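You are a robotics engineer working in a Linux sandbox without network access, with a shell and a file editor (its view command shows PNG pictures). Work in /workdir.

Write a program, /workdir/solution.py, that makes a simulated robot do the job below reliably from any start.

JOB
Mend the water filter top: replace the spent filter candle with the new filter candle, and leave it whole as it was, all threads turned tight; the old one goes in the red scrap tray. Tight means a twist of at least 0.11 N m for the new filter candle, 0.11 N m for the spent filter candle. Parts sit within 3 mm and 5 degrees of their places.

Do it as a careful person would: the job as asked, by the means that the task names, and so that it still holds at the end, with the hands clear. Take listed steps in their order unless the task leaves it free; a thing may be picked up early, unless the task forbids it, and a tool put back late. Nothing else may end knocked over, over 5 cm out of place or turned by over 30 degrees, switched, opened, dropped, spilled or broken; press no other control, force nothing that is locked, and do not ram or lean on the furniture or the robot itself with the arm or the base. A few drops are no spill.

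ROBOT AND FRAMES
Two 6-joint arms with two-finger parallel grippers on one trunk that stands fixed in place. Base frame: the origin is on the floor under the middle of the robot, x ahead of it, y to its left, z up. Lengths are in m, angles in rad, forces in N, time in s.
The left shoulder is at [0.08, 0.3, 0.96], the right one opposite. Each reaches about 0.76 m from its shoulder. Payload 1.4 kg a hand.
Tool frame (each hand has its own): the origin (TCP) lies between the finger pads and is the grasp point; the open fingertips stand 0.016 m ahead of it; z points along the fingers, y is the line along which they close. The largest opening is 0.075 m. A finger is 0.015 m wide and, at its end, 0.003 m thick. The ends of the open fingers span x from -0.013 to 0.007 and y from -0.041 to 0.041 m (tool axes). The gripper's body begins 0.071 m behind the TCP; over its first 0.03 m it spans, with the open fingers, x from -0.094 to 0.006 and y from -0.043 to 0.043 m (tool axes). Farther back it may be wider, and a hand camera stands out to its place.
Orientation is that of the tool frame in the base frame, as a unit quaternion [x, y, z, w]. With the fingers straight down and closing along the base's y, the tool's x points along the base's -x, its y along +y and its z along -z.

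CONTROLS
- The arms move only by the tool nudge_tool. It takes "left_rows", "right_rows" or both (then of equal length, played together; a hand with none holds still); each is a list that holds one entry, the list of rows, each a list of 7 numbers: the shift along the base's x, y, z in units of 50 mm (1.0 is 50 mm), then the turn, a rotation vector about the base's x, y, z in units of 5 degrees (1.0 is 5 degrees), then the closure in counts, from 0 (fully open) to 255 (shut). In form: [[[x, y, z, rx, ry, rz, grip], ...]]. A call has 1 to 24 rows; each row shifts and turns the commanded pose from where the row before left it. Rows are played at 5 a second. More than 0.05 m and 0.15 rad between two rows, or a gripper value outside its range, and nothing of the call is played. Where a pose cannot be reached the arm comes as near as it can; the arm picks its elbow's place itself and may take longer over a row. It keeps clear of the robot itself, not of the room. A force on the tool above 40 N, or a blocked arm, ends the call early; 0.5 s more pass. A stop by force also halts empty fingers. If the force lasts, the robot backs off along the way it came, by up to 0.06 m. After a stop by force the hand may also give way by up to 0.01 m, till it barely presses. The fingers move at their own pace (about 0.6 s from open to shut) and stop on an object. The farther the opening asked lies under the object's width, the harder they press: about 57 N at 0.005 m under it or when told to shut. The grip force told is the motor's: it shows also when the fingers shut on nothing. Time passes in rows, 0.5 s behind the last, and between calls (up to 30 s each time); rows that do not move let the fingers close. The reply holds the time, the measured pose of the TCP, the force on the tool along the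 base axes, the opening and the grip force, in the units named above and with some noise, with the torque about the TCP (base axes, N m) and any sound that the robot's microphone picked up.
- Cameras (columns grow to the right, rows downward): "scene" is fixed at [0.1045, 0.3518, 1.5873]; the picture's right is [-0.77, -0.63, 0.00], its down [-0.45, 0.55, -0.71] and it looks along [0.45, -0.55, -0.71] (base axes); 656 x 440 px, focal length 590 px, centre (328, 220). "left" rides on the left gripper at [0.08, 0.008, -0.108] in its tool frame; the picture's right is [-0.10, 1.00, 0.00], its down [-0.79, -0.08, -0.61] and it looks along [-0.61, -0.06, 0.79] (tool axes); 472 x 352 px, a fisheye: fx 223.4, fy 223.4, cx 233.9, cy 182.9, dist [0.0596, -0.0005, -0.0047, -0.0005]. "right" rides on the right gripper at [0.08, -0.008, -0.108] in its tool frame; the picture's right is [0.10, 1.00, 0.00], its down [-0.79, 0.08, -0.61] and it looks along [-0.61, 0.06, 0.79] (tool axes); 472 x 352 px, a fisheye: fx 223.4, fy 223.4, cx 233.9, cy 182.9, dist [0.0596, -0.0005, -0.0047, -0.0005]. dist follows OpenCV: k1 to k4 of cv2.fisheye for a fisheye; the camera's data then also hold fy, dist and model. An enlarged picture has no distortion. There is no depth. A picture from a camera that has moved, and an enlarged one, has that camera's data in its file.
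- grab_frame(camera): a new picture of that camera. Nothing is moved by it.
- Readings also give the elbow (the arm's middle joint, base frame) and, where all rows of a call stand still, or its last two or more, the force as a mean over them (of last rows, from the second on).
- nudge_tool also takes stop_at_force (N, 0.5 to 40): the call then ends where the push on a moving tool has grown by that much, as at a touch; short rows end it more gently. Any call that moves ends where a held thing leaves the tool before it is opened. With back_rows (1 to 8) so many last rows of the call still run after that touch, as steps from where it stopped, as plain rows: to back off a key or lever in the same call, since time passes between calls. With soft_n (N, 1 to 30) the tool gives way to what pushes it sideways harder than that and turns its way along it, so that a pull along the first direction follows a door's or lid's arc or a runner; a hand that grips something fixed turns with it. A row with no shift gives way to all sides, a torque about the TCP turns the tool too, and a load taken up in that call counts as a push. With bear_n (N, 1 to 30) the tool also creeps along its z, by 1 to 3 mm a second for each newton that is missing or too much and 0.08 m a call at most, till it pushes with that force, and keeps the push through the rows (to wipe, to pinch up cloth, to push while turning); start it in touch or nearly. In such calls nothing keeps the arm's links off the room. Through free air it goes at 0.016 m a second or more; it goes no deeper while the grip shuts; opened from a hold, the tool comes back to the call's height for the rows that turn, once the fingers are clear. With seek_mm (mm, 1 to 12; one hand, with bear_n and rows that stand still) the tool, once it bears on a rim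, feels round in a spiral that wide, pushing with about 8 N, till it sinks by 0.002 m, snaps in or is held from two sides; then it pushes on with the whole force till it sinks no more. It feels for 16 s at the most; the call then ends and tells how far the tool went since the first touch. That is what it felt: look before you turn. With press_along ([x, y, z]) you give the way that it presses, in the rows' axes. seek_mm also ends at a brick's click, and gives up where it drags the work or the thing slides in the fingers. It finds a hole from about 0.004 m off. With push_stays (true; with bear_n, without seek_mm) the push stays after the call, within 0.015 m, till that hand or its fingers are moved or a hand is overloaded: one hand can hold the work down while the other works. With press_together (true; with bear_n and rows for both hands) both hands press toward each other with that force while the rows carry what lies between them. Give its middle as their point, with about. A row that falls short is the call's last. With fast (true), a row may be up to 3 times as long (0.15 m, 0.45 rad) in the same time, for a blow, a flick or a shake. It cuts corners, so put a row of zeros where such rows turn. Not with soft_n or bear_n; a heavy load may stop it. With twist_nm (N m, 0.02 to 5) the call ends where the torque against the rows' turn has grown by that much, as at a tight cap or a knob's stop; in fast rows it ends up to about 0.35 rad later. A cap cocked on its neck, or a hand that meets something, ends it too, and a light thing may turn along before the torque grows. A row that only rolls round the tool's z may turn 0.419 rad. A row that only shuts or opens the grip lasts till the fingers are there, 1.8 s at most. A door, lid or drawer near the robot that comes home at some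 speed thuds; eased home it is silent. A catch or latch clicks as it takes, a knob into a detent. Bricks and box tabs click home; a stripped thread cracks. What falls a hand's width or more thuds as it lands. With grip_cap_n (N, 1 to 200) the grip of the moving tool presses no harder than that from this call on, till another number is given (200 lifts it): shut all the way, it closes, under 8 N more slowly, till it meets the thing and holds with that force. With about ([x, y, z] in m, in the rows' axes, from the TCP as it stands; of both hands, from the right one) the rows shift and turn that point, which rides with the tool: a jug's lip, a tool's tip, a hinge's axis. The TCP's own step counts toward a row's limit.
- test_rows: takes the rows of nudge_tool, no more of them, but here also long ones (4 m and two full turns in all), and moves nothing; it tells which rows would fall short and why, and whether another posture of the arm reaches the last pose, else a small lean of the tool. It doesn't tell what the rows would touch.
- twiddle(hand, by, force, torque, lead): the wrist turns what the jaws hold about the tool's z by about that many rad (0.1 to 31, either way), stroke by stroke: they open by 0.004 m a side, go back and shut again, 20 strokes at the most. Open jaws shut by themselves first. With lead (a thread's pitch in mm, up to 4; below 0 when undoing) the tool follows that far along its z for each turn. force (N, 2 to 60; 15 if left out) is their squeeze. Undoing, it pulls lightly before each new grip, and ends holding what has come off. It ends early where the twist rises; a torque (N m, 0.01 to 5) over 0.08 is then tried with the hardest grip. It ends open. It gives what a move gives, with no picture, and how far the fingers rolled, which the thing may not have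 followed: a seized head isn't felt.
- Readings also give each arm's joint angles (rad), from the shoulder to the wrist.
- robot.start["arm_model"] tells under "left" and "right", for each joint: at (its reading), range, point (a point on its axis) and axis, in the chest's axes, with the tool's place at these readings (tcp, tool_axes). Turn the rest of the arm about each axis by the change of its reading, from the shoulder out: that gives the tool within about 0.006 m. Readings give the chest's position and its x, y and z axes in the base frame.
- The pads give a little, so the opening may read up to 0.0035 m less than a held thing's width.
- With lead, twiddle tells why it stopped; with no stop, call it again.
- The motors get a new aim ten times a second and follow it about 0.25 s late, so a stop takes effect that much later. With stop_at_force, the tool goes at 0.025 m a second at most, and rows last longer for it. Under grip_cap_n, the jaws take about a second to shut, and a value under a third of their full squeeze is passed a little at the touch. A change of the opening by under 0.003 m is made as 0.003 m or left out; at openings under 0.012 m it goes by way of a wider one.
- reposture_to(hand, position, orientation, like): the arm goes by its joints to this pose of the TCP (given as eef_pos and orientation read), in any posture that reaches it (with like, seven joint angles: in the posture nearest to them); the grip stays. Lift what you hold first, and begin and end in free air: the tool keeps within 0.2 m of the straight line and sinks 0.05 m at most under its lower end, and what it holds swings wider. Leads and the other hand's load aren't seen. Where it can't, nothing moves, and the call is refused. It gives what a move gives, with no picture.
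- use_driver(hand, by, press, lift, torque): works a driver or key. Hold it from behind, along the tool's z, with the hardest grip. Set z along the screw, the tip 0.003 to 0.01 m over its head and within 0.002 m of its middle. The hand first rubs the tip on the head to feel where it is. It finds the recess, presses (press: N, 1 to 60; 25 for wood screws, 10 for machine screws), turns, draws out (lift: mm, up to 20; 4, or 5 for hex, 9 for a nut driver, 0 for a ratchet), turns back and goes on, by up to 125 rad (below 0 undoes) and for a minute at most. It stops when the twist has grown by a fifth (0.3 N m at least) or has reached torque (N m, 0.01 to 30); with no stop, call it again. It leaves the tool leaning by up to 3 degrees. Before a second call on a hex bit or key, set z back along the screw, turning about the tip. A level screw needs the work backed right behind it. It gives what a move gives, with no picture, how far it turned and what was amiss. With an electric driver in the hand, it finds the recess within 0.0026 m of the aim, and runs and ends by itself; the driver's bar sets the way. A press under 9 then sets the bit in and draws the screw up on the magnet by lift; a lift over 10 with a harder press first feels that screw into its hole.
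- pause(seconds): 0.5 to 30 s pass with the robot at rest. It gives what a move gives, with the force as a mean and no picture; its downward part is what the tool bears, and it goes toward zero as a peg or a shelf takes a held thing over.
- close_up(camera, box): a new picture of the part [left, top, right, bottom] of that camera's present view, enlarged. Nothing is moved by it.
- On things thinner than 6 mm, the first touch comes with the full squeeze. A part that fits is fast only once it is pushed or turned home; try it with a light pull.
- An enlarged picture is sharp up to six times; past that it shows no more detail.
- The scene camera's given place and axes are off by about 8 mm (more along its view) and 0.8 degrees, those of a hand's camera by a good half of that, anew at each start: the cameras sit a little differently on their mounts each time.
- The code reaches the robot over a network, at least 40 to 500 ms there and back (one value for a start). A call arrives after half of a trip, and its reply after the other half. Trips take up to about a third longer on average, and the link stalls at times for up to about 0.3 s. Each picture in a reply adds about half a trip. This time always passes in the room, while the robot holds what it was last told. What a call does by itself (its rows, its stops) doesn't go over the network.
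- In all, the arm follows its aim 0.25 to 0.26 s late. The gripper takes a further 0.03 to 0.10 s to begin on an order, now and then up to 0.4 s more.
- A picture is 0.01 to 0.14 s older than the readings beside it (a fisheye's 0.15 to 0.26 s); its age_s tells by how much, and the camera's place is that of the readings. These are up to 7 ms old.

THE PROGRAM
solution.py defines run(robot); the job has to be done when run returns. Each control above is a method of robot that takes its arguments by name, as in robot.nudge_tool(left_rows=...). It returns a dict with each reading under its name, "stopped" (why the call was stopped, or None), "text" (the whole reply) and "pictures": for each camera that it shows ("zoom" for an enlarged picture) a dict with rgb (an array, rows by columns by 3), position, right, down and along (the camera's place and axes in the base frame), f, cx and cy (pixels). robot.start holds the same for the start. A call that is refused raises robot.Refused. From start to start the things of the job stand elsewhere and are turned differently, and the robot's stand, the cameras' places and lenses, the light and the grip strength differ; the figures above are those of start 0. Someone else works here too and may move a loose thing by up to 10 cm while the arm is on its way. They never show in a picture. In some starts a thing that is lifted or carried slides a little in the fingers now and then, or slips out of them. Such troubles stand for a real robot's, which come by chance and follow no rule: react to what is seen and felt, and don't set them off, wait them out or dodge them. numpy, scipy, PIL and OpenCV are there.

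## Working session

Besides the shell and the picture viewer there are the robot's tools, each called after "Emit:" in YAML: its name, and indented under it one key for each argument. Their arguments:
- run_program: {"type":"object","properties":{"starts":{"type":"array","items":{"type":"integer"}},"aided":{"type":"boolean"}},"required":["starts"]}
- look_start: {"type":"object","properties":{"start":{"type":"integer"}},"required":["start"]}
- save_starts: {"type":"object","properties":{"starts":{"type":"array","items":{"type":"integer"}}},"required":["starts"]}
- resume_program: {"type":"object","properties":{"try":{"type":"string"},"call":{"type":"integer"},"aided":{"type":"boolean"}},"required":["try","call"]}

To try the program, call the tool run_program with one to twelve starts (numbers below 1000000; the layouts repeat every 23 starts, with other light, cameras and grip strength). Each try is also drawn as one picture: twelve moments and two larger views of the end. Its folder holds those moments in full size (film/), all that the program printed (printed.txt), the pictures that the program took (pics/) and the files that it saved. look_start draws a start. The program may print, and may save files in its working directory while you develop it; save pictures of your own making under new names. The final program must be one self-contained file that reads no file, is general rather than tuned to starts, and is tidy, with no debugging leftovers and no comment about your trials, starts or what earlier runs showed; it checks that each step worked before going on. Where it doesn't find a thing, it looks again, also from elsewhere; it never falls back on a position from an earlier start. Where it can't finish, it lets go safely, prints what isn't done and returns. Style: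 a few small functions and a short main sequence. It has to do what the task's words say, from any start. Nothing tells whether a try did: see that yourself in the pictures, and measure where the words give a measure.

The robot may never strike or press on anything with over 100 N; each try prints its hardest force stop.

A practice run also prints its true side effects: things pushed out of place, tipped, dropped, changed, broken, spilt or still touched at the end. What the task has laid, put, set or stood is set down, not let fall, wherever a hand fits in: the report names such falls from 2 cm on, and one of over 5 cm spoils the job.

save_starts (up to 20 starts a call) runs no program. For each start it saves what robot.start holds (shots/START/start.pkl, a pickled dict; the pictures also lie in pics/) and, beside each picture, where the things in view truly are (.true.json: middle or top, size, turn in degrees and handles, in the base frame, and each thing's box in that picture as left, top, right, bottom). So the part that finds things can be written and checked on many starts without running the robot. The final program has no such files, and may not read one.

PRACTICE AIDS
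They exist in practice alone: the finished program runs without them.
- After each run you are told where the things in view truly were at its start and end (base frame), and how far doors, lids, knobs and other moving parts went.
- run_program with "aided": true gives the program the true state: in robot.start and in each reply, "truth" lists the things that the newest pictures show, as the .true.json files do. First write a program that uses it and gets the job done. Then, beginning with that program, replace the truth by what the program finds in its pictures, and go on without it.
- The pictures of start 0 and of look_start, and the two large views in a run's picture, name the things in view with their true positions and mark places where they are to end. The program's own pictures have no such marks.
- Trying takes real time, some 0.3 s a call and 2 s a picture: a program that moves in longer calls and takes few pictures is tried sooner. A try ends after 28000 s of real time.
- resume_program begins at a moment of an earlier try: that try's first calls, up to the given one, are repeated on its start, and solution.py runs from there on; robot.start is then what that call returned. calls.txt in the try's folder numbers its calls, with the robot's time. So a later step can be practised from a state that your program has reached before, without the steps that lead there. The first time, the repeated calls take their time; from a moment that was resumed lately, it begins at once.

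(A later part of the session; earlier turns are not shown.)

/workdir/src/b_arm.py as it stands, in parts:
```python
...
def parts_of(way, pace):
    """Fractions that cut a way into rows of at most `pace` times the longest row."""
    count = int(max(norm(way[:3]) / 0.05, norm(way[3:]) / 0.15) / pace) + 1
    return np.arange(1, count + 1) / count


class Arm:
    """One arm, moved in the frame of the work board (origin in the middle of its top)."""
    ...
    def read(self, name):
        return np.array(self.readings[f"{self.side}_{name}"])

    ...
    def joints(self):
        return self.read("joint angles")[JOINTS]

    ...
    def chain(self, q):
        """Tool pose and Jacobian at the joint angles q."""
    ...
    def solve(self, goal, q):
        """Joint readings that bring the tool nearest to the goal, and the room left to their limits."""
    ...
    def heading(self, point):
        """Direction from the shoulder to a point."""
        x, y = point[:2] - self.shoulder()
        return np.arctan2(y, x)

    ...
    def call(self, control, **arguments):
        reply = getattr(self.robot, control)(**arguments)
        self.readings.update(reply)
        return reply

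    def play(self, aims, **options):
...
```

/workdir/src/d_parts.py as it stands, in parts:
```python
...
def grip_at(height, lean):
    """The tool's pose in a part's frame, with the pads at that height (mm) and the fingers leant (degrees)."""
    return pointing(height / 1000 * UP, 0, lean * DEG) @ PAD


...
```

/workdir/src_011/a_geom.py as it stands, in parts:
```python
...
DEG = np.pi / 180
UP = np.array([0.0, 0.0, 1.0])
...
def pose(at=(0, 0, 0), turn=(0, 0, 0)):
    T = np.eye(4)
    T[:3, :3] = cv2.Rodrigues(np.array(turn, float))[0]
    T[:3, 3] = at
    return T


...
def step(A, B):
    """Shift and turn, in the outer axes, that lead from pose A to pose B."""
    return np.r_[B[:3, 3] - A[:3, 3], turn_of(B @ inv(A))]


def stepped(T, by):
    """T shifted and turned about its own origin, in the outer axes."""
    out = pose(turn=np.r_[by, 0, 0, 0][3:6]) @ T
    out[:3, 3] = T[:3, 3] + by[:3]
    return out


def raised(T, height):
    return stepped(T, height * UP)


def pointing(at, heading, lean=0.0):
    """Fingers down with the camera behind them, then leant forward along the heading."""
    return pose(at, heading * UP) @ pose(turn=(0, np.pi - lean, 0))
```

View /workdir/tmp/a.png

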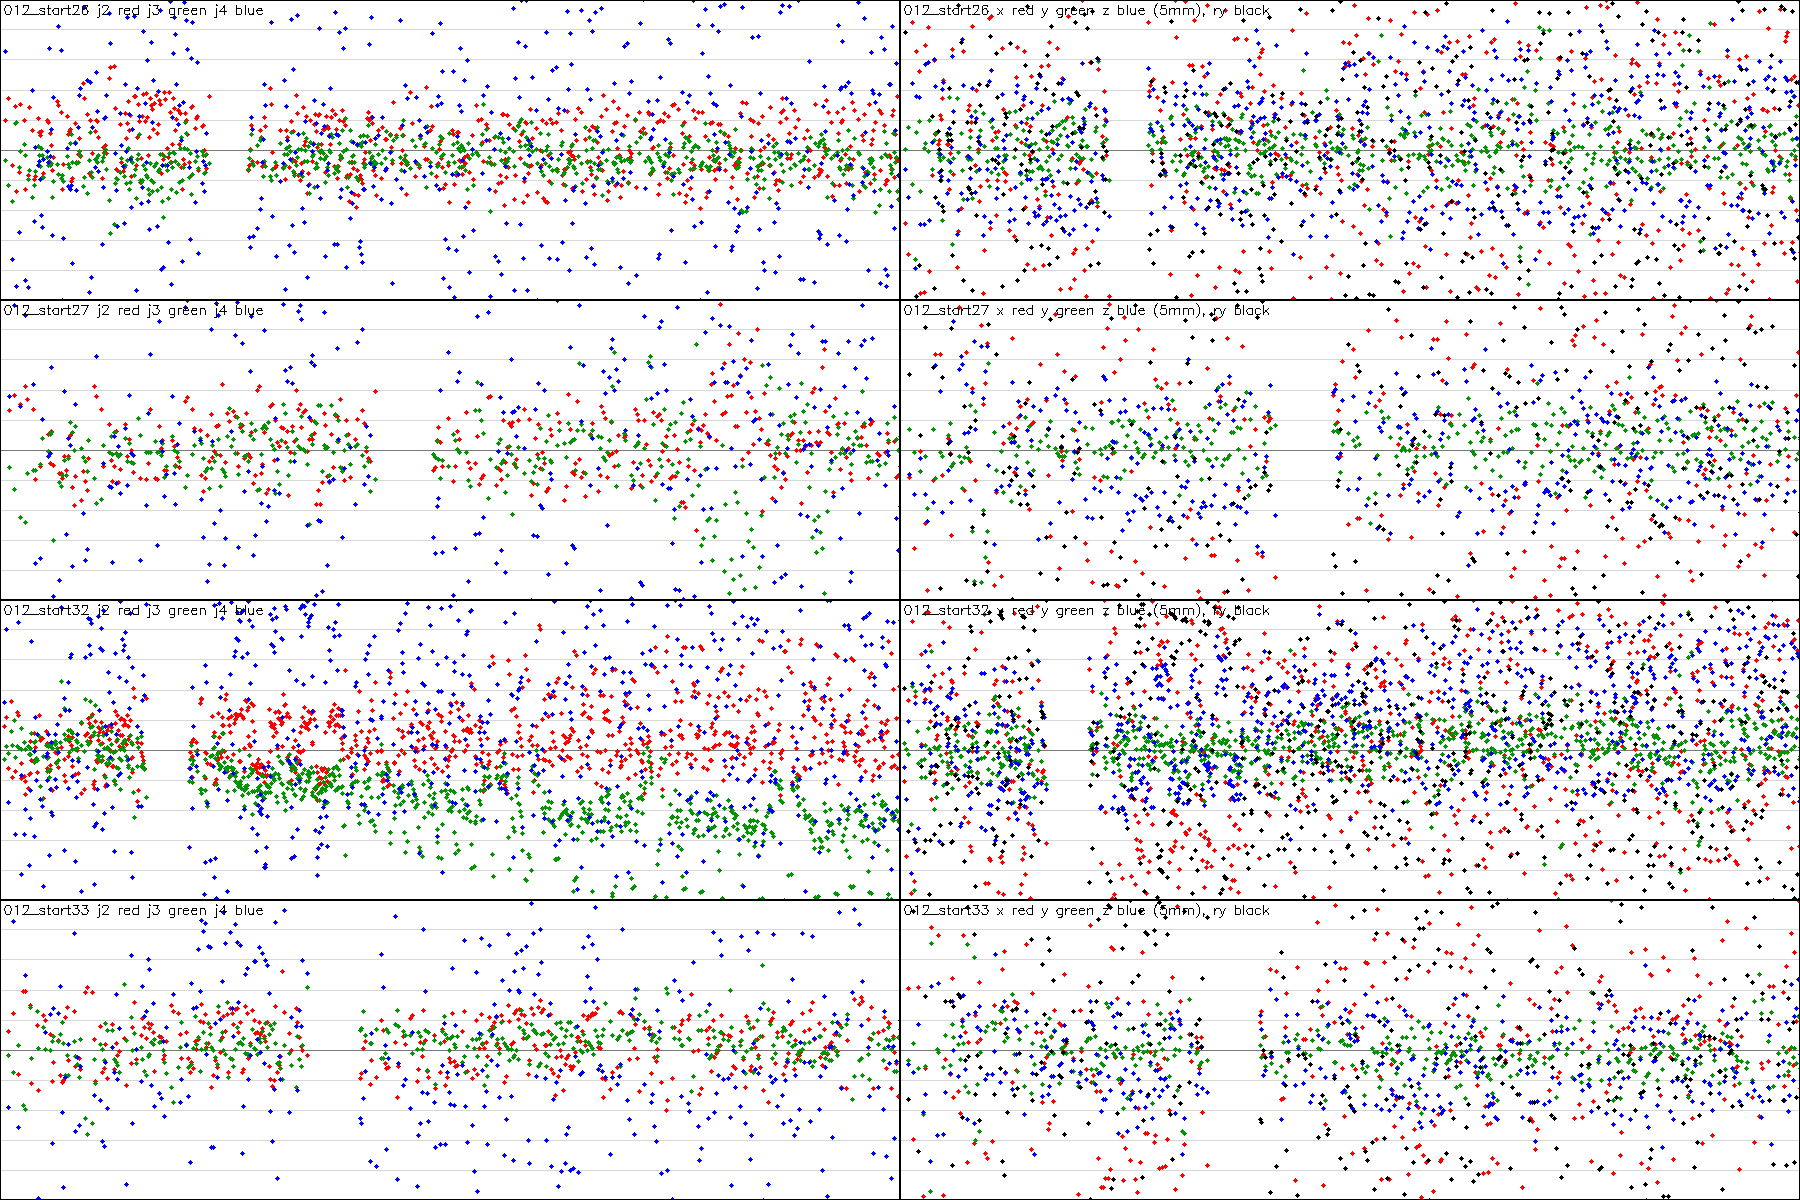

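```bash
cd /workdir/dev; cat > jm5.py <<'E'
import pickle,numpy as np,sys
np.set_printoptions(precision=2,suppress=True,linewidth=200)
D=pickle.load(open('/workdir/tmp/jm.pkl','rb')); DEG=np.pi/180
for r,d in D.items():
    print(r,[(b['i'],round(b['path'][:,3].max(),2),round(b['path'][:,2].min(),2)) for b in d if b['path'][:,3].max()>1.53 or b['path'][:,2].min()<.36][:14])
d=D['012_start28']
for a,b in zip(d,d[1:]):
    if 20<b['i']<100:
        p=np.vstack([a['path'][-1:],b['path']]); dp=np.diff(p,axis=0)
        print(b['i'],len(b['path']),'last',dp[-2 if len(dp)>1 else -1][1:4]/DEG,'dcmd',(p[-1]-p[0])[1:4]/DEG,'dq',(b['q']-a['q'])[1:4]/DEG,'lag',(p[-1]-b['q'])[1:4]/DEG,'%.0f'%(b['gap']*1000),'z%.0f'%(b['T'][2,3]*1000-747))
E
python3 jm5.py
```

```text
012_start23 [(8, np.float64(1.54), np.float64(0.85)), (11, np.float64(1.55), np.float64(0.83)), (31, np.float64(1.54), np.float64(0.3)), (56, np.float64(1.54), np.float64(0.3)), (104, np.float64(1.53), np.float64(0.36))]
012_start26 [(8, np.float64(1.55), np.float64(0.77)), (11, np.float64(1.55), np.float64(0.71)), (31, np.float64(1.55), np.float64(0.3)), (38, np.float64(1.44), np.float64(0.3)), (52, np.float64(1.4), np.float64(0.36)), (57, np.float64(1.54), np.float64(0.3)), (343, np.float64(1.54), np.float64(0.45)), (404, np.float64(1.54), np.float64(0.37)), (409, np.float64(1.54), np.float64(0.37)), (426, np.float64(1.55), np.float64(0.35)), (446, np.float64(1.44), np.float64(0.3)), (463, np.float64(1.54), np.float64(0.3)), (468, np.float64(1.55), np.float64(0.37)), (484, np.float64(1.54), np.float64(0.3))]
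012_start27 [(8, np.float64(1.54), np.float64(0.82)), (11, np.float64(1.55), np.float64(0.8)), (27, np.float64(1.53), np.float64(0.3)), (38, np.float64(1.46), np.float64(0.3)), (56, np.float64(1.54), np.float64(0.3)), (105, np.float64(1.55), np.float64(0.32)), (188, np.float64(1.53), np.float64(0.3)), (257, np.float64(1.53), np.float64(0.3)), (278, np.float64(1.55), np.float64(0.42)), (294, np.float64(1.54), np.float64(0.35)), (315, np.float64(1.53), np.float64(0.47)), (333, np.float64(1.54), np.float64(0.38)), (377, np.float64(1.53), np.float64(0.4)), (378, np.float64(1.53), np.float64(0.4))]
012_start28 []
012_start30 []
012_start31 []
012_start32 [(8, np.float64(1.53), np.float64(0.82)), (31, np.float64(1.53), np.float64(0.3)), (425, np.float64(1.57), np.float64(0.62)), (685, np.float64(1.57), np.float64(0.44)), (731, np.float64(1.55), np.float64(0.47)), (755, np.float64(1.53), np.float64(0.49)), (779, np.float64(1.53), np.float64(0.52)), (936, np.float64(1.57), np.float64(0.46)), (1006, np.float64(1.59), np.float64(0.45))]
012_start33 []
012_start34 []
22 9 last [ 3.11 -7.33  3.31] dcmd [-18.79  11.43   0.73] dq [-19.42  11.52   1.09] lag [ 0.43 -0.2  -0.1 ] 75 z289
23 2 last [-2.02  2.5  -1.84] dcmd [-2.02  2.5  -1.84] dq [-0.97  2.12 -1.72] lag [-0.61  0.18 -0.22] 75 z287
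26 2 last [-0.21 -0.92  0.6 ] dcmd [-0.21 -0.92  0.6 ] dq [-0.23  0.    0.11] lag [-0.59 -0.74  0.26] 75 z288
27 2 last [ 0.01 -0.14  0.03] dcmd [ 0.01 -0.14  0.03] dq [-0.29 -0.4   0.  ] lag [-0.29 -0.49  0.29] 75 z292
30 1 last [0. 0. 0.] dcmd [0. 0. 0.] dq [ 0.11 -0.23  0.29] lag [-0.41 -0.26  0.01] 51 z292
31 4 last [ -1.24  11.77 -10.53] dcmd [  0.14  21.59 -23.  ] dq [ -0.23  22.12 -23.38] lag [-0.04 -0.78  0.38] 51 z199
32 2 last [ 1.12 -1.42  0.89] dcmd [ 1.12 -1.42  0.89] dq [ 0.11 -0.23  0.11] lag [ 0.97 -1.98  1.16] 51 z199
33 2 last [ 0.16 -0.69  0.43] dcmd [ 0.16 -0.69  0.43] dq [ 0.   -1.15  0.57] lag [ 1.12 -1.52  1.02] 51 z205
34 2 last [ 0.16  1.32 -0.05] dcmd [ 0.16  1.32 -0.05] dq [0.69 0.   0.52] lag [ 0.59 -0.2   0.45] 51 z200
35 2 last [-1.25  0.28 -0.96] dcmd [-1.25  0.28 -0.96] dq [0. 0. 0.] lag [-0.66  0.08 -0.51] 51 z200
38 3 last [ 1.65  3.6  -4.17] dcmd [ 1.44  7.97 -8.98] dq [-0.11  7.16 -8.82] lag [ 0.89  0.89 -0.67] 51 z169
39 2 last [ 0.32  0.73 -0.2 ] dcmd [ 0.32  0.73 -0.2 ] dq [ 0.4   1.2  -0.46] lag [ 0.81  0.42 -0.41] 51 z161
40 2 last [-0.02 -1.92  0.99] dcmd [-0.02 -1.92  0.99] dq [ 0.34 -1.2   0.69] lag [ 0.44 -0.3  -0.11] 51 z164
41 2 last [-1.41  1.93 -0.97] dcmd [-1.41  1.93 -0.97] dq [-0.11  0.8  -0.52] lag [-0.85  0.82 -0.57] 51 z161
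42 2 last [-0.22  0.05  0.04] dcmd [-0.22  0.05  0.04] dq [-0.23  0.23 -0.11] lag [-0.84  0.64 -0.41] 51 z161
43 1 last [0. 0. 0.] dcmd [0. 0. 0.] dq [-0.29  0.57 -0.29] lag [-0.55  0.07 -0.13] 26 z162
44 15 last [ 3.4   3.47 -6.87] dcmd [ 11.01  10.26 -20.04] dq [  9.91  10.31 -19.19] lag [ 0.54  0.02 -0.97] 26 z51
45 2 last [ 0.12 -1.37 -0.43] dcmd [ 0.12 -1.37 -0.43] dq [ 0.4 -0.8 -0.4] lag [ 0.27 -0.56 -1.  ] 26 z52
46 2 last [-1.39  0.89 -0.09] dcmd [-1.39  0.89 -0.09] dq [-0.11  0.17 -0.29] lag [-1.01  0.17 -0.81] 26 z52
49 2 last [ 2.14  0.32 -1.04] dcmd [ 2.14  0.32 -1.04] dq [ 0.63  0.34 -0.92] lag [ 0.5   0.15 -0.93] 26 z46
50 3 last [ 0.91  0.47 -1.38] dcmd [ 2.61  1.33 -2.51] dq [ 0.46  0.17 -1.09] lag [ 2.65  1.31 -2.36] 26 z42
51 2 last [-2.87 -1.54  1.82] dcmd [-2.87 -1.54  1.82] dq [-0.06  0.    0.  ] lag [-0.16 -0.24 -0.53] 26 z43
52 1 last [0. 0. 0.] dcmd [0. 0. 0.] dq [ 0.    0.11 -0.4 ] lag [-0.16 -0.35 -0.13] 50 z43
53 3 last [-2.04 -2.15  4.15] dcmd [-5.08 -4.23  8.52] dq [-4.7  -3.38  7.51] lag [-0.55 -1.21  0.88] 50 z88
56 12 last [ 3.77 -7.49  3.97] dcmd [ -8.03 -26.51  38.93] dq [ -9.74 -26.53  39.42] lag [ 1.16 -1.19  0.39] 50 z267
57 2 last [ 0.49 -0.06 -1.41] dcmd [ 0.49 -0.06 -1.41] dq [ 0.63 -0.52 -0.74] lag [ 1.02 -0.74 -0.27] 50 z265
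60 1 last [0. 0. 0.] dcmd [0. 0. 0.] dq [ 0.29 -0.17  0.11] lag [ 0.74 -0.57 -0.39] 66 z264
61 5 last [ 2.02  6.73 -7.3 ] dcmd [  2.39  20.83 -23.65] dq [  1.89  20.4  -23.89] lag [ 1.23 -0.13 -0.14] 66 z163
64 3 last [ 1.1   2.93 -4.12] dcmd [ 2.08  6.1  -8.2 ] dq [ 2.29  5.9  -7.91] lag [ 1.02  0.07 -0.43] 66 z123
65 1 last [0. 0. 0.] dcmd [0. 0. 0.] dq [ 0.    0.11 -0.4 ] lag [ 1.02 -0.05 -0.03] 53 z122
66 12 last [ 6.28  3.55 -9.83] dcmd [ -8.91  37.18 -28.32] dq [ -8.71  36.78 -27.22] lag [ 0.81  0.35 -1.14] 53 z35
67 2 last [-1.54  0.26 -0.63] dcmd [-1.54  0.26 -0.63] dq [ 0.    0.11 -0.29] lag [-0.73  0.5  -1.49] 53 z35
68 2 last [-0.2   0.17 -0.39] dcmd [-0.2   0.17 -0.39] dq [-0.06  0.17 -0.69] lag [-0.87  0.49 -1.19] 53 z35
71 2 last [ 2.58  0.74 -1.8 ] dcmd [ 2.58  0.74 -1.8 ] dq [ 1.2   0.92 -1.72] lag [ 0.51  0.32 -1.27] 53 z27
72 3 last [ 1.06  0.29 -1.35] dcmd [ 2.37  0.75 -2.37] dq [ 1.6   0.17 -1.26] lag [ 1.28  0.9  -2.38] 53 z18
73 2 last [-1.47 -1.08  1.85] dcmd [-1.47 -1.08  1.85] dq [-0.11  0.    0.  ] lag [-0.07 -0.18 -0.53] 53 z18
74 1 last [0. 0. 0.] dcmd [0. 0. 0.] dq [0. 0. 0.] lag [-0.07 -0.18 -0.53] 66 z18
75 3 last [-3.42 -1.77  5.19] dcmd [-7.96 -3.61 11.04] dq [-7.39 -3.38 10.08] lag [-0.63 -0.41  0.42] 66 z66
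78 8 last [ 11.88 -20.89  11.25] dcmd [ 23.44 -74.04  61.72] dq [ 22.06 -73.91  62.11] lag [ 0.75 -0.54  0.03] 66 z230
79 2 last [ 0.11 -0.1  -1.68] dcmd [ 0.11 -0.1  -1.68] dq [ 0.    0.11 -1.6 ] lag [ 0.86 -0.75 -0.04] 66 z229
82 1 last [0. 0. 0.] dcmd [0. 0. 0.] dq [ 0.8  -1.2   0.29] lag [ 0.06  0.46 -0.33] 51 z229
83 6 last [ 1.62  3.59 -4.49] dcmd [ -9.64  37.   -35.31] dq [-10.37  36.78 -35.18] lag [ 0.79  0.68 -0.46] 51 z143
86 4 last [ 0.76  2.19 -3.36] dcmd [  1.76   7.45 -10.41] dq [ 1.89  6.93 -9.51] lag [ 0.66  1.2  -1.35] 51 z102
87 2 last [-1.46  0.49 -0.79] dcmd [-1.46  0.49 -0.79] dq [-0.52  0.97 -1.03] lag [-0.28  0.71 -1.11] 51 z102
88 1 last [0. 0. 0.] dcmd [0. 0. 0.] dq [ 0.   -0.11  0.  ] lag [-0.28  0.82 -1.11] 21 z102
89 11 last [ 2.65  5.62 -8.26] dcmd [-28.79  32.76  -1.69] dq [-30.08  33.52  -1.89] lag [ 1.    0.07 -0.91] 21 z128
90 2 last [ 0.16 -1.56  1.37] dcmd [ 0.16 -1.56  1.37] dq [ 0.52 -0.52  0.4 ] lag [ 0.65 -0.97  0.06] 21 z128
91 2 last [-1.36 -0.16 -1.25] dcmd [-1.36 -0.16 -1.25] dq [-0.11 -0.4  -0.52] lag [-0.59 -0.73 -0.67] 21 z130
94 2 last [ 1.28  3.11 -2.69] dcmd [ 1.28  3.11 -2.69] dq [ 0.11  2.01 -2.69] lag [ 0.57  0.38 -0.67] 21 z122
95 4 last [ 1.31  1.24 -2.56] dcmd [ 3.95  4.5  -7.13] dq [ 3.27  4.24 -7.1 ] lag [ 1.26  0.64 -0.7 ] 21 z92
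96 2 last [-1.26 -0.81  0.47] dcmd [-1.26 -0.81  0.47] dq [ 0.    0.   -0.06] lag [-0.   -0.17 -0.17] 21 z92
97 1 last [0. 0. 0.] dcmd [0. 0. 0.] dq [0. 0. 0.] lag [-0.   -0.17 -0.17] 50 z92
98 3 last [-2.24 -3.34  5.57] dcmd [-5.59 -6.8  11.72] dq [-5.27 -6.25 10.89] lag [-0.32 -0.72  0.66] 50 z139
```

```bash
cd /workdir; cp -r src src_012; cat src/a_geom.py src/b_arm.py > solution.py; cat >> solution.py <<'E'
import pickle
def run(robot):
    rd=dict(robot.start); a=Arm(robot,'right',rd); a.friction=np.zeros(6); out=[]
    def go(q,tag,pauses=3):
        T=a.chain(q)[0]; way=step(a.command,T); a.play([stepped(a.command,way*p) for p in parts_of(way,.8)]); out.append((tag,rd['time_s'],q.copy(),a.joints()))
        for _ in range(pauses):
            a.call('pause',seconds=.5); out.append(('p',rd['time_s'],q.copy(),a.joints()))
    goal=pointing(np.array([0,-.36,.2]),0,20*DEG); q0=a.solve(goal,a.rest)[0]
    go(q0,'start',8)
    for j in (1,2,3):
        for d in (.4,.8,1.5,0,-.4,-.8,-1.5,0,4,0):
            q=q0.copy(); q[j]+=d*DEG; go(q,f'j{j+1} {d}',3)
    for d in (.01,0,.03,0,-.01,0,-.03,0):
        go(a.solve(raised(goal,d),q0)[0],f'z {d}',4)
    a.call('pause',seconds=10); out.append(('p10',rd['time_s'],q0.copy(),a.joints()))
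    for d in (0,.03,0):
        q=a.solve(raised(goal,d),q0)[0]; T=a.chain(q)[0]
        r=a.call('reposture_to',hand='right',position=list(T[:3,3]),orientation=list(Rotation.from_matrix(T[:3,:3]).as_quat()))
        out.append((f'repos {d}',rd['time_s'],q.copy(),a.joints())); a.command=T
        go(q,'stay',1)
    pickle.dump(out,open('exp.pkl','wb'))
E
```

```text
(no output)
```

Emit:
run_program:
  starts: [0,3]

```text
start 0: the program ran to its end; ended at 187 s after 179 calls; force stops 0; side effects: none; picture: runs/013_start0/film.png
truly, at the start (base frame, m): chamber lid middle [0.547, -0.31, 0.889], turned -90.0 degrees; new filter candle middle [0.505, 0.145, 0.774], turned 13.0 degrees; red scrap tray top [0.532, -0.123, 0.751], turned 66.0 degrees; filter chamber middle [0.547, -0.31, 0.808], turned -90.0 degrees; scrap tray middle [0.532, -0.123, 0.762], turned -24.0 degrees; filter work board middle [0.547, -0.11, 0.748], turned -90.0 degrees
truly, at the end (base frame, m): chamber lid middle [0.547, -0.31, 0.889], turned -90.0 degrees; new filter candle middle [0.505, 0.145, 0.774], turned 13.0 degrees; red scrap tray top [0.532, -0.123, 0.751], turned 66.0 degrees; filter chamber middle [0.547, -0.31, 0.808], turned -90.0 degrees; scrap tray middle [0.532, -0.123, 0.762], turned -24.0 degrees; filter work board middle [0.547, -0.11, 0.748], turned -90.0 degrees; leaflet middle [0.83, -0.104, 0.868], turned -90.0 degrees

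start 3: the program ran to its end; ended at 185 s after 179 calls; force stops 0; side effects: none; picture: runs/013_start3/film.png
truly, at the start (base frame, m): chamber lid middle [0.547, -0.36, 0.889], turned -90.0 degrees; new filter candle middle [0.507, 0.055, 0.774], turned -102.0 degrees; red scrap tray top [0.502, -0.084, 0.751], turned -89.0 degrees; filter chamber middle [0.547, -0.36, 0.808], turned -90.0 degrees; scrap tray middle [0.502, -0.084, 0.762], turned -179.0 degrees; filter work board middle [0.547, -0.16, 0.748], turned -90.0 degrees; washing basket middle [0.62, 0.455, 0.78], turned 0.0 degrees; green school t-shirt middle [0.623, 0.461, 0.769], its own corners (two of the hem, then the upper outer ends) [[0.636, 0.428, 0.745], [0.64, 0.454, 0.74], [0.708, 0.519, 0.74], [0.521, 0.434, 0.74]], the middle of its top edge [0.605, 0.505, 0.741], 22% lying open
truly, at the end (base frame, m): chamber lid middle [0.547, -0.36, 0.889], turned -90.0 degrees; new filter candle middle [0.507, 0.055, 0.774], turned -102.0 degrees; red scrap tray top [0.502, -0.084, 0.751], turned -89.0 degrees; filter chamber middle [0.547, -0.36, 0.808], turned -90.0 degrees; filter work board middle [0.547, -0.16, 0.748], turned -90.0 degrees; scrap tray middle [0.502, -0.084, 0.762], turned -179.0 degrees; leaflet middle [0.828, -0.16, 0.868], turned -90.0 degrees; washing basket middle [0.62, 0.455, 0.78], turned 0.0 degrees; green school t-shirt middle [0.623, 0.461, 0.769], its own corners (two of the hem, then the upper outer ends) [[0.636, 0.428, 0.745], [0.64, 0.454, 0.74], [0.708, 0.519, 0.74], [0.521, 0.434, 0.74]], the middle of its top edge [0.605, 0.505, 0.741], 22% lying open
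```

```bash
cd /workdir; python3 - <<'E'
import pickle,numpy as np
np.set_printoptions(precision=2,suppress=True,linewidth=200)
DEG=np.pi/180
for s in (0,3):
    o=pickle.load(open(f'runs/013_start{s}/exp.pkl','rb')); line=''; print(o[0][2])
    for tag,t,q,m in o:
        if tag!='p':
            print(line); line=f'{tag:8s} t{t:.1f}'
        line+=' | %5.2f %5.2f %5.2f'%tuple(((q-m)/DEG)[1:4])
    print(line)
E
```

```text
[-0.14  0.52  1.29  0.98  1.52 -0.13]

start    t2.0 |  0.98 -0.94 -0.63 |  0.87 -0.83 -0.58 |  0.87 -0.83 -0.58 |  0.87 -0.83 -0.58 |  0.87 -0.83 -0.58 |  0.87 -0.83 -0.58 |  0.87 -0.83 -0.46 |  0.87 -0.71 -0.46 |  0.87 -0.71 -0.46
j2 0.4   t11.1 |  0.63 -0.66 -0.35 |  0.63 -0.66 -0.23 |  0.63 -0.66 -0.23 |  0.63 -0.66 -0.23
j2 0.8   t15.1 |  0.98 -0.66 -0.18 |  0.98 -0.66 -0.18 |  0.98 -0.66 -0.18 |  0.98 -0.66 -0.18
j2 1.5   t19.0 |  0.93 -0.54 -0.06 |  0.93 -0.54 -0.06 |  0.93 -0.54 -0.06 |  0.93 -0.54 -0.06
j2 0     t22.9 | -0.45 -0.43 -0.06 | -0.57 -0.43 -0.18 | -0.45 -0.43 -0.18 | -0.45 -0.43 -0.18
j2 -0.4  t26.8 | -0.74 -0.43 -0.06 | -0.74 -0.43 -0.06 | -0.74 -0.31 -0.06 | -0.74 -0.31 -0.06
j2 -0.8  t30.7 | -0.97 -0.31 -0.06 | -0.97 -0.31 -0.06 | -0.97 -0.31 -0.06 | -0.97 -0.31 -0.06
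j2 -1.5  t34.6 | -0.92 -0.31 -0.06 | -0.92 -0.31 -0.06 | -0.92 -0.31 -0.06 | -0.92 -0.31 -0.06
j2 0     t38.5 |  0.58 -0.26  0.05 |  0.58 -0.26  0.05 |  0.58 -0.31  0.05 |  0.58 -0.31  0.05
j2 4     t42.5 |  0.85 -0.14 -0.18 |  0.85 -0.14 -0.23 |  0.85 -0.14 -0.23 |  0.85 -0.14 -0.18
j2 0     t46.4 | -1.14 -0.26 -0.06 | -0.97 -0.26 -0.06 | -0.97 -0.26 -0.06 | -0.97 -0.26 -0.06
j3 0.4   t50.3 | -0.74  0.14 -0.06 | -0.74  0.14 -0.06 | -0.74  0.14 -0.06 | -0.74  0.14 -0.06
j3 0.8   t54.2 | -0.62  0.37 -0.18 | -0.62  0.37 -0.18 | -0.62  0.37 -0.18 | -0.62  0.37 -0.18
j3 1.5   t58.1 | -0.62  0.38 -0.06 | -0.62  0.27 -0.06 | -0.57  0.27 -0.06 | -0.57  0.27 -0.06
j3 0     t62.1 | -0.62 -0.43 -0.23 | -0.57 -0.43 -0.23 | -0.57 -0.43 -0.23 | -0.57 -0.43 -0.23
j3 -0.4  t66.0 | -0.57 -0.14 -0.23 | -0.57 -0.14 -0.23 | -0.57 -0.14 -0.23 | -0.57 -0.14 -0.23
j3 -0.8  t69.9 | -0.57 -0.43 -0.18 | -0.57 -0.43 -0.18 | -0.57 -0.43 -0.18 | -0.57 -0.43 -0.18
j3 -1.5  t73.9 | -0.57 -0.15 -0.23 | -0.57 -0.15 -0.18 | -0.57 -0.15 -0.18 | -0.57 -0.15 -0.18
j3 0     t77.8 | -0.45  0.55 -0.18 | -0.45  0.49 -0.18 | -0.45  0.49 -0.18 | -0.45  0.49 -0.18
j3 4     t81.7 | -0.34  0.25  0.05 | -0.34  0.25  0.05 | -0.34  0.25  0.05 | -0.34  0.25  0.05
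j3 0     t85.6 | -0.57 -0.26 -0.06 | -0.45 -0.26 -0.06 | -0.45 -0.26 -0.06 | -0.45 -0.26 -0.06
j4 0.4   t89.5 | -0.45 -0.31  0.34 | -0.45 -0.31  0.34 | -0.45 -0.31  0.34 | -0.45 -0.31  0.34
j4 0.8   t93.4 | -0.45 -0.26  0.45 | -0.45 -0.26  0.45 | -0.45 -0.26  0.45 | -0.45 -0.26  0.45
j4 1.5   t97.5 | -0.45 -0.14 -0.05 | -0.45 -0.14 -0.05 | -0.45 -0.14 -0.05 | -0.45 -0.14 -0.05
j4 0     t101.4 | -0.45 -0.14 -0.58 | -0.45 -0.14 -0.58 | -0.45 -0.14 -0.58 | -0.45 -0.14 -0.58
j4 -0.4  t105.3 | -0.45 -0.14 -0.75 | -0.45 -0.03 -0.75 | -0.45 -0.03 -0.75 | -0.45 -0.03 -0.75
j4 -0.8  t109.2 | -0.34 -0.03 -0.63 | -0.34 -0.14 -0.46 | -0.34 -0.14 -0.46 | -0.34 -0.14 -0.46
j4 -1.5  t113.3 | -0.34 -0.03 -0.64 | -0.34 -0.03 -0.53 | -0.34 -0.03 -0.53 | -0.34 -0.03 -0.53
j4 0     t117.2 | -0.45  0.09 -0.18 | -0.45  0.09 -0.18 | -0.45  0.09 -0.18 | -0.34  0.09 -0.18
j4 4     t121.5 | -0.34  0.09  0.27 | -0.34  0.09  0.16 | -0.34  0.09  0.16 | -0.34  0.09  0.16
j4 0     t125.4 | -0.34  0.14 -0.86 | -0.34  0.09 -0.86 | -0.34  0.14 -0.86 | -0.34  0.14 -0.86
z 0.01   t129.5 | -0.41 -0.58  0.23 | -0.41 -0.58  0.23 | -0.41 -0.58  0.23 | -0.41 -0.58  0.23 | -0.41 -0.58  0.23
z 0      t134.4 | -0.34  0.89 -0.63 | -0.34  0.89 -0.63 | -0.34  0.89 -0.63 | -0.34  0.77 -0.63 | -0.34  0.77 -0.63
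z 0.03   t139.4 | -0.13 -0.70  0.29 | -0.13 -0.70  0.29 | -0.13 -0.65  0.29 | -0.13 -0.65  0.29 | -0.13 -0.65  0.29
z 0      t144.5 | -0.22  0.55 -0.58 | -0.34  0.55 -0.58 | -0.34  0.55 -0.58 | -0.22  0.55 -0.58 | -0.22  0.55 -0.58
z -0.01  t149.4 | -0.16  0.66 -0.70 | -0.16  0.55 -0.70 | -0.16  0.55 -0.70 | -0.16  0.55 -0.70 | -0.16  0.55 -0.58
z 0      t154.6 | -0.22 -0.83  0.23 | -0.22 -0.83  0.23 | -0.22 -0.83  0.23 | -0.22 -0.71  0.23 | -0.22 -0.71  0.23
z -0.03  t159.5 |  0.28  0.79 -0.64 |  0.28  0.79 -0.64 |  0.28  0.73 -0.64 |  0.28  0.73 -0.64 |  0.28  0.73 -0.64
z 0      t164.5 | -0.34 -0.31  0.17 | -0.34 -0.31  0.17 | -0.34 -0.31  0.17 | -0.34 -0.31  0.17 | -0.22 -0.31  0.17
p10      t179.2 | -0.22 -0.14  0.17
repos 0  t180.0 | -0.22 -0.26  0.17
stay     t180.8 | -0.22 -0.26  0.17 | -0.22 -0.14  0.17
repos 0.03 t182.7 | -0.02 -0.70  0.40
stay     t183.4 | -0.02 -0.53  0.40 | -0.13 -0.53  0.40
repos 0  t185.3 | -0.22  0.89 -0.63
stay     t186.1 | -0.22  0.49 -0.46 | -0.22  0.49 -0.46
[-0.14  0.52  1.29  0.98  1.52 -0.13]

start    t2.0 |  0.98 -1.57  0.24 |  0.98 -1.46  0.24 |  0.98 -1.46  0.24 |  0.98 -1.46  0.24 |  0.98 -1.46  0.24 |  0.86 -1.46  0.24 |  0.86 -1.46  0.24 |  0.86 -1.40  0.24 |  0.86 -1.40  0.24
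j2 0.4   t11.1 |  0.58 -0.77  0.30 |  0.58 -0.77  0.30 |  0.58 -0.77  0.30 |  0.58 -0.71  0.30
j2 0.8   t14.9 |  0.86 -0.71  0.30 |  0.86 -0.71  0.30 |  0.86 -0.71  0.30 |  0.75 -0.71  0.30
j2 1.5   t18.8 |  0.76 -0.71  0.24 |  0.76 -0.71  0.24 |  0.76 -0.71  0.24 |  0.76 -0.71  0.24
j2 0     t22.7 | -0.74 -0.60  0.13 | -0.74 -0.60  0.13 | -0.74 -0.60  0.13 | -0.63 -0.48  0.13
j2 -0.4  t26.6 | -0.97 -0.37  0.13 | -0.97 -0.37  0.13 | -0.97 -0.37  0.13 | -0.97 -0.37  0.13
j2 -0.8  t30.4 | -0.97 -0.37  0.13 | -0.74 -0.37  0.13 | -0.74 -0.37  0.13 | -0.74 -0.37  0.13
j2 -1.5  t34.3 | -1.15 -0.31  0.01 | -1.15 -0.20  0.01 | -1.15 -0.20  0.01 | -1.15 -0.20  0.01
j2 0     t38.2 |  0.35 -0.20  0.13 |  0.35 -0.20  0.13 |  0.35 -0.20  0.13 |  0.35 -0.20  0.13
j2 4     t42.1 |  0.97 -0.08 -0.10 |  0.97 -0.08 -0.10 |  0.97 -0.08 -0.10 |  0.97 -0.08 -0.10
j2 0     t46.0 | -1.03 -0.20 -0.10 | -0.86 -0.20 -0.10 | -0.86 -0.20 -0.10 | -0.86 -0.20 -0.10
j3 0.4   t49.9 | -0.74  0.20 -0.10 | -0.74  0.20 -0.10 | -0.74  0.20 -0.10 | -0.74  0.20 -0.10
j3 0.8   t53.7 | -0.74  0.60 -0.28 | -0.74  0.60 -0.28 | -0.74  0.60 -0.28 | -0.74  0.60 -0.28
j3 1.5   t57.6 | -0.63  0.73 -0.28 | -0.57  0.73 -0.28 | -0.57  0.73 -0.28 | -0.57  0.73 -0.28
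j3 0     t61.5 | -0.57 -0.77 -0.16 | -0.57 -0.77 -0.16 | -0.57 -0.77 -0.16 | -0.57 -0.77 -0.16
j3 -0.4  t65.4 | -0.57 -0.31 -0.16 | -0.57 -0.20 -0.16 | -0.57 -0.20 -0.16 | -0.57 -0.20 -0.16
j3 -0.8  t69.2 | -0.57  0.09 -0.16 | -0.57  0.09 -0.16 | -0.57  0.09 -0.16 | -0.57  0.09 -0.16
j3 -1.5  t73.1 | -0.57  0.02 -0.28 | -0.57  0.02 -0.28 | -0.57  0.02 -0.28 | -0.57  0.02 -0.28
j3 0     t77.0 | -0.45  0.03  0.01 | -0.57  0.03 -0.10 | -0.45  0.03 -0.10 | -0.45  0.03 -0.10
j3 4     t81.0 | -0.34  0.02  0.01 | -0.34 -0.09  0.01 | -0.34 -0.09  0.01 | -0.34 -0.09  0.01
j3 0     t84.9 | -0.34 -0.71  0.01 | -0.34 -0.60  0.01 | -0.34 -0.60  0.01 | -0.34 -0.60  0.01
j4 0.4   t88.8 | -0.34 -0.60  0.41 | -0.34 -0.60  0.30 | -0.34 -0.60  0.30 | -0.34 -0.60  0.30
j4 0.8   t92.7 | -0.34 -0.48  0.41 | -0.34 -0.48  0.41 | -0.34 -0.48  0.41 | -0.34 -0.48  0.41
j4 1.5   t96.6 | -0.34 -0.48  0.94 | -0.34 -0.48  0.71 | -0.34 -0.48  0.71 | -0.34 -0.48  0.71
j4 0     t100.5 | -0.34 -0.48 -0.10 | -0.34 -0.48 -0.10 | -0.23 -0.48 -0.10 | -0.23 -0.48 -0.10
j4 -0.4  t104.5 | -0.23 -0.20 -0.50 | -0.23 -0.20 -0.50 | -0.23 -0.20 -0.50 | -0.23 -0.20 -0.50
j4 -0.8  t108.3 | -0.23 -0.20 -0.56 | -0.34 -0.08 -0.56 | -0.34 -0.08 -0.56 | -0.34 -0.08 -0.56
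j4 -1.5  t112.2 | -0.34 -0.08 -0.80 | -0.34 -0.08 -0.80 | -0.34 -0.08 -0.80 | -0.34 -0.08 -0.80
j4 0     t116.1 | -0.34 -0.08  0.30 | -0.23 -0.08  0.30 | -0.23 -0.08  0.30 | -0.23 -0.08  0.30
j4 4     t120.0 | -0.34 -0.08  0.52 | -0.23 -0.08  0.23 | -0.23 -0.08  0.23 | -0.23 -0.08  0.23
j4 0     t123.8 | -0.23 -0.08 -0.50 | -0.23 -0.08 -0.50 | -0.23 -0.08 -0.50 | -0.23 -0.08 -0.50
z 0.01   t127.7 | -0.18 -1.50  0.81 | -0.18 -1.50  0.81 | -0.18 -1.50  0.81 | -0.18 -1.50  0.81 | -0.18 -1.50  0.81
z 0      t132.7 | -0.23  0.43 -0.10 | -0.23  0.43 -0.10 | -0.23  0.43 -0.10 | -0.23  0.32 -0.10 | -0.23  0.32 -0.10
z 0.03   t137.6 | -0.01 -0.20  0.60 |  0.11 -0.20  0.48 |  0.11 -0.20  0.48 |  0.11 -0.20  0.48 | -0.01 -0.20  0.48
z 0      t142.5 | -0.23  0.49 -0.28 | -0.23  0.49 -0.28 | -0.23  0.49 -0.28 | -0.23  0.49 -0.28 | -0.23  0.43 -0.28
z -0.01  t147.4 | -0.17  0.78 -0.51 | -0.17  0.78 -0.51 | -0.17  0.78 -0.51 | -0.17  0.78 -0.51 | -0.17  0.78 -0.51
z 0      t152.3 | -0.23 -0.89  0.53 | -0.23 -0.89  0.53 | -0.23 -0.89  0.53 | -0.23 -0.89  0.53 | -0.23 -0.77  0.53
z -0.03  t157.3 |  0.22  0.69 -0.17 |  0.22  0.69 -0.29 |  0.22  0.69 -0.29 |  0.22  0.57 -0.29 |  0.22  0.57 -0.29
z 0      t162.2 | -0.17 -2.09  1.33 | -0.23 -2.09  1.33 | -0.23 -2.09  1.33 | -0.17 -2.09  1.33 | -0.17 -1.97  1.33
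p10      t176.9 | -0.17 -1.86  1.21
repos 0  t177.7 | -0.17 -0.71  0.64
stay     t178.4 | -0.17 -0.71  0.64 | -0.17 -0.71  0.64
repos 0.03 t180.3 |  0.22 -0.89  0.65
stay     t181.1 |  0.22 -0.77  0.65 |  0.22 -0.77  0.65
repos 0  t182.9 | -0.17  0.60 -0.56
stay     t183.7 | -0.17  0.43 -0.39 | -0.17  0.43 -0.39
```

```bash
cd /workdir; cat > dev/reach.py <<'E'
exec(open('/workdir/dev/lib.py').read())
np.set_printoptions(precision=2)
class R: start=pickle.load(open('/workdir/shots/0/start.pkl','rb'))
a=Arm(R,'right',dict(R.start)); a.errors[6:]=0,0,-.747
def up(p,turn=0): return pose(p,(a.heading(p)+turn*DEG)*UP)
def maxr(z,grip,turn,err):
    a.errors[3]=err*DEG; best=0
    for r in np.arange(.40,.62,.005):
        q,room=a.solve(up(np.array([.06+r,-.3,z]),turn)@grip,a.rest)
        if room>.04 and q[2]>.5: best=r
    return best
def minr(z,grip,turn,err):
    a.errors[3]=err*DEG
    for r in np.arange(.15,.4,.01):
        q,room=a.solve(up(np.array([.06+r,-.3,z]),turn)@grip,a.rest)
        if room>.1: return r
for err in(0,-4):
  for lean in(15,22,30):
    print(err,'candle lean',lean,np.array([maxr(.0165,grip_at(53,lean),t,err) for t in(0,45,60,75,90,-90)]),'high',maxr(.14,grip_at(53,lean),0,err))
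  for lean in(20,30,35):
    print(err,'lean',lean,'cage',np.array([maxr(z,grip_at(90,lean),0,err) for z in(.01,.1,.14)]),'lid',np.array([maxr(z,grip_at(43,lean),0,err) for z in(.117,.16)]),'min',minr(0,grip_at(90,lean),0,err),minr(0,grip_at(17,lean),0,err))
E
python3 dev/reach.py; grep -h "calibrate right" runs/012_*/dev.txt | awk 'NR%4==0' | sed -E 's/ +/ /g'; grep -h "calibrate left" runs/012_*/dev.txt | awk 'NR%4==0' | sed -E 's/ +/ /g'
```

```text
0 candle lean 15 [0.54 0.54 0.53 0.53 0.52 0.52] high 0.5000000000000001
0 candle lean 22 [0.58 0.56 0.55 0.53 0.52 0.52] high 0.5300000000000001
0 candle lean 30 [0.61 0.58 0.56 0.54 0.51 0.51] high 0.5700000000000002
0 lean 20 cage [0.56 0.53 0.5 ] lid [0.54 0.52] min 0.15 0.17
0 lean 30 cage [0.6  0.57 0.55] lid [0.59 0.57] min 0.15 0.22000000000000006
0 lean 35 cage [0.62 0.6  0.58] lid [0.61 0.59] min 0.17 0.24000000000000007
-4 candle lean 15 [0.54 0.54 0.53 0.53 0.52 0.52] high 0.5000000000000001
-4 candle lean 22 [0.58 0.56 0.55 0.53 0.52 0.52] high 0.5300000000000001
-4 candle lean 30 [0.61 0.58 0.56 0.54 0.51 0.51] high 0.5700000000000002
-4 lean 20 cage [0.56 0.53 0.5 ] lid [0.54 0.52] min 0.15 0.17
-4 lean 30 cage [0.6  0.57 0.55] lid [0.59 0.57] min 0.15 0.22000000000000006
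-4 lean 35 cage [0.62 0.6  0.58] lid [0.61 0.59] min 0.17 0.24000000000000007
13 17 calibrate right True [ 0.8 -0.7 -0.1 -2.3 0.8 3.7] [-559.7 102.6 -748.4]
13 17 calibrate right True [ 0.4 0.4 0. 1.4 -1.1 5.4] [-491.5 4.2 -740.8]
13 17 calibrate right True [ 0.3 0.4 -0. 0.9 -2.5 1.6] [-494.1 3.2 -741. ]
13 19 calibrate right True [ 1. -0.6 -0. -1. -0.8 0.1] [-554.1 149.6 -747.9]
13 19 calibrate right True [ 1.3 -0.5 -0.2 -2.7 -1.3 0.3] [-564.1 145. -746.7]
13 22 calibrate right True [ 1.3 -0.7 -0.1 -1.2 -0.1 0.6] [-504.7 99.9 -747.7]
13 20 calibrate right True [ 1. -0.5 -0.1 0.5 0.5 0.1] [-549.1 152.7 -749.9]
13 18 calibrate right True [ 1. 0.2 0. 5.3 -0.4 1.5] [-376.8 57. -745.3]
13 17 calibrate right True [ 2.1 -0.7 -0.1 2.5 0.9 0.4] [-491.3 149.2 -749.8]
13 17 calibrate right True [ 1. -0.8 -0.1 1.9 -0.8 3.5] [-541.5 96.4 -750.3]
13 18 calibrate right True [ 1.4 0.3 0. -2.1 2. 3.8] [-507.3 56.7 -740. ]
13 20 calibrate right True [ 1.6 -0.7 -0. 1.4 1.3 0.7] [-444. 103.2 -747.5]
204 335 calibrate left True [ 0.3 0.2 -0. 3.4 2.5 -1.6] [-538.3 152.8 -747.4]
216 370 calibrate left True [-1. 0.2 -0. 0.7 -0.8 1.3] [-550.1 157.6 -745.7]
195 363 calibrate left True [ 1.2 0.3 0. -0.8 3. -2.5] [-499.9 104.2 -739.8]
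191 292 calibrate left True [ 0.5 -0.4 0.1 -1.2 0.9 -2.9] [-403.9 59.1 -745.1]
192 293 calibrate left True [ 0.1 0.7 0. 3.1 0.2 -1.4] [-487.2 160.3 -743.1]
194 292 calibrate left True [ 0.8 -0.4 -0. 1.9 2. -3.4] [-543.2 108.3 -750.4]
196 303 calibrate left True [ 0.1 0.2 0.1 2.2 0.4 -2.2] [-490.1 57. -743. ]
180 312 calibrate left True [ 0.2 0. 0. 1.9 -0. 3.5] [-439.4 111.4 -744.8]
```

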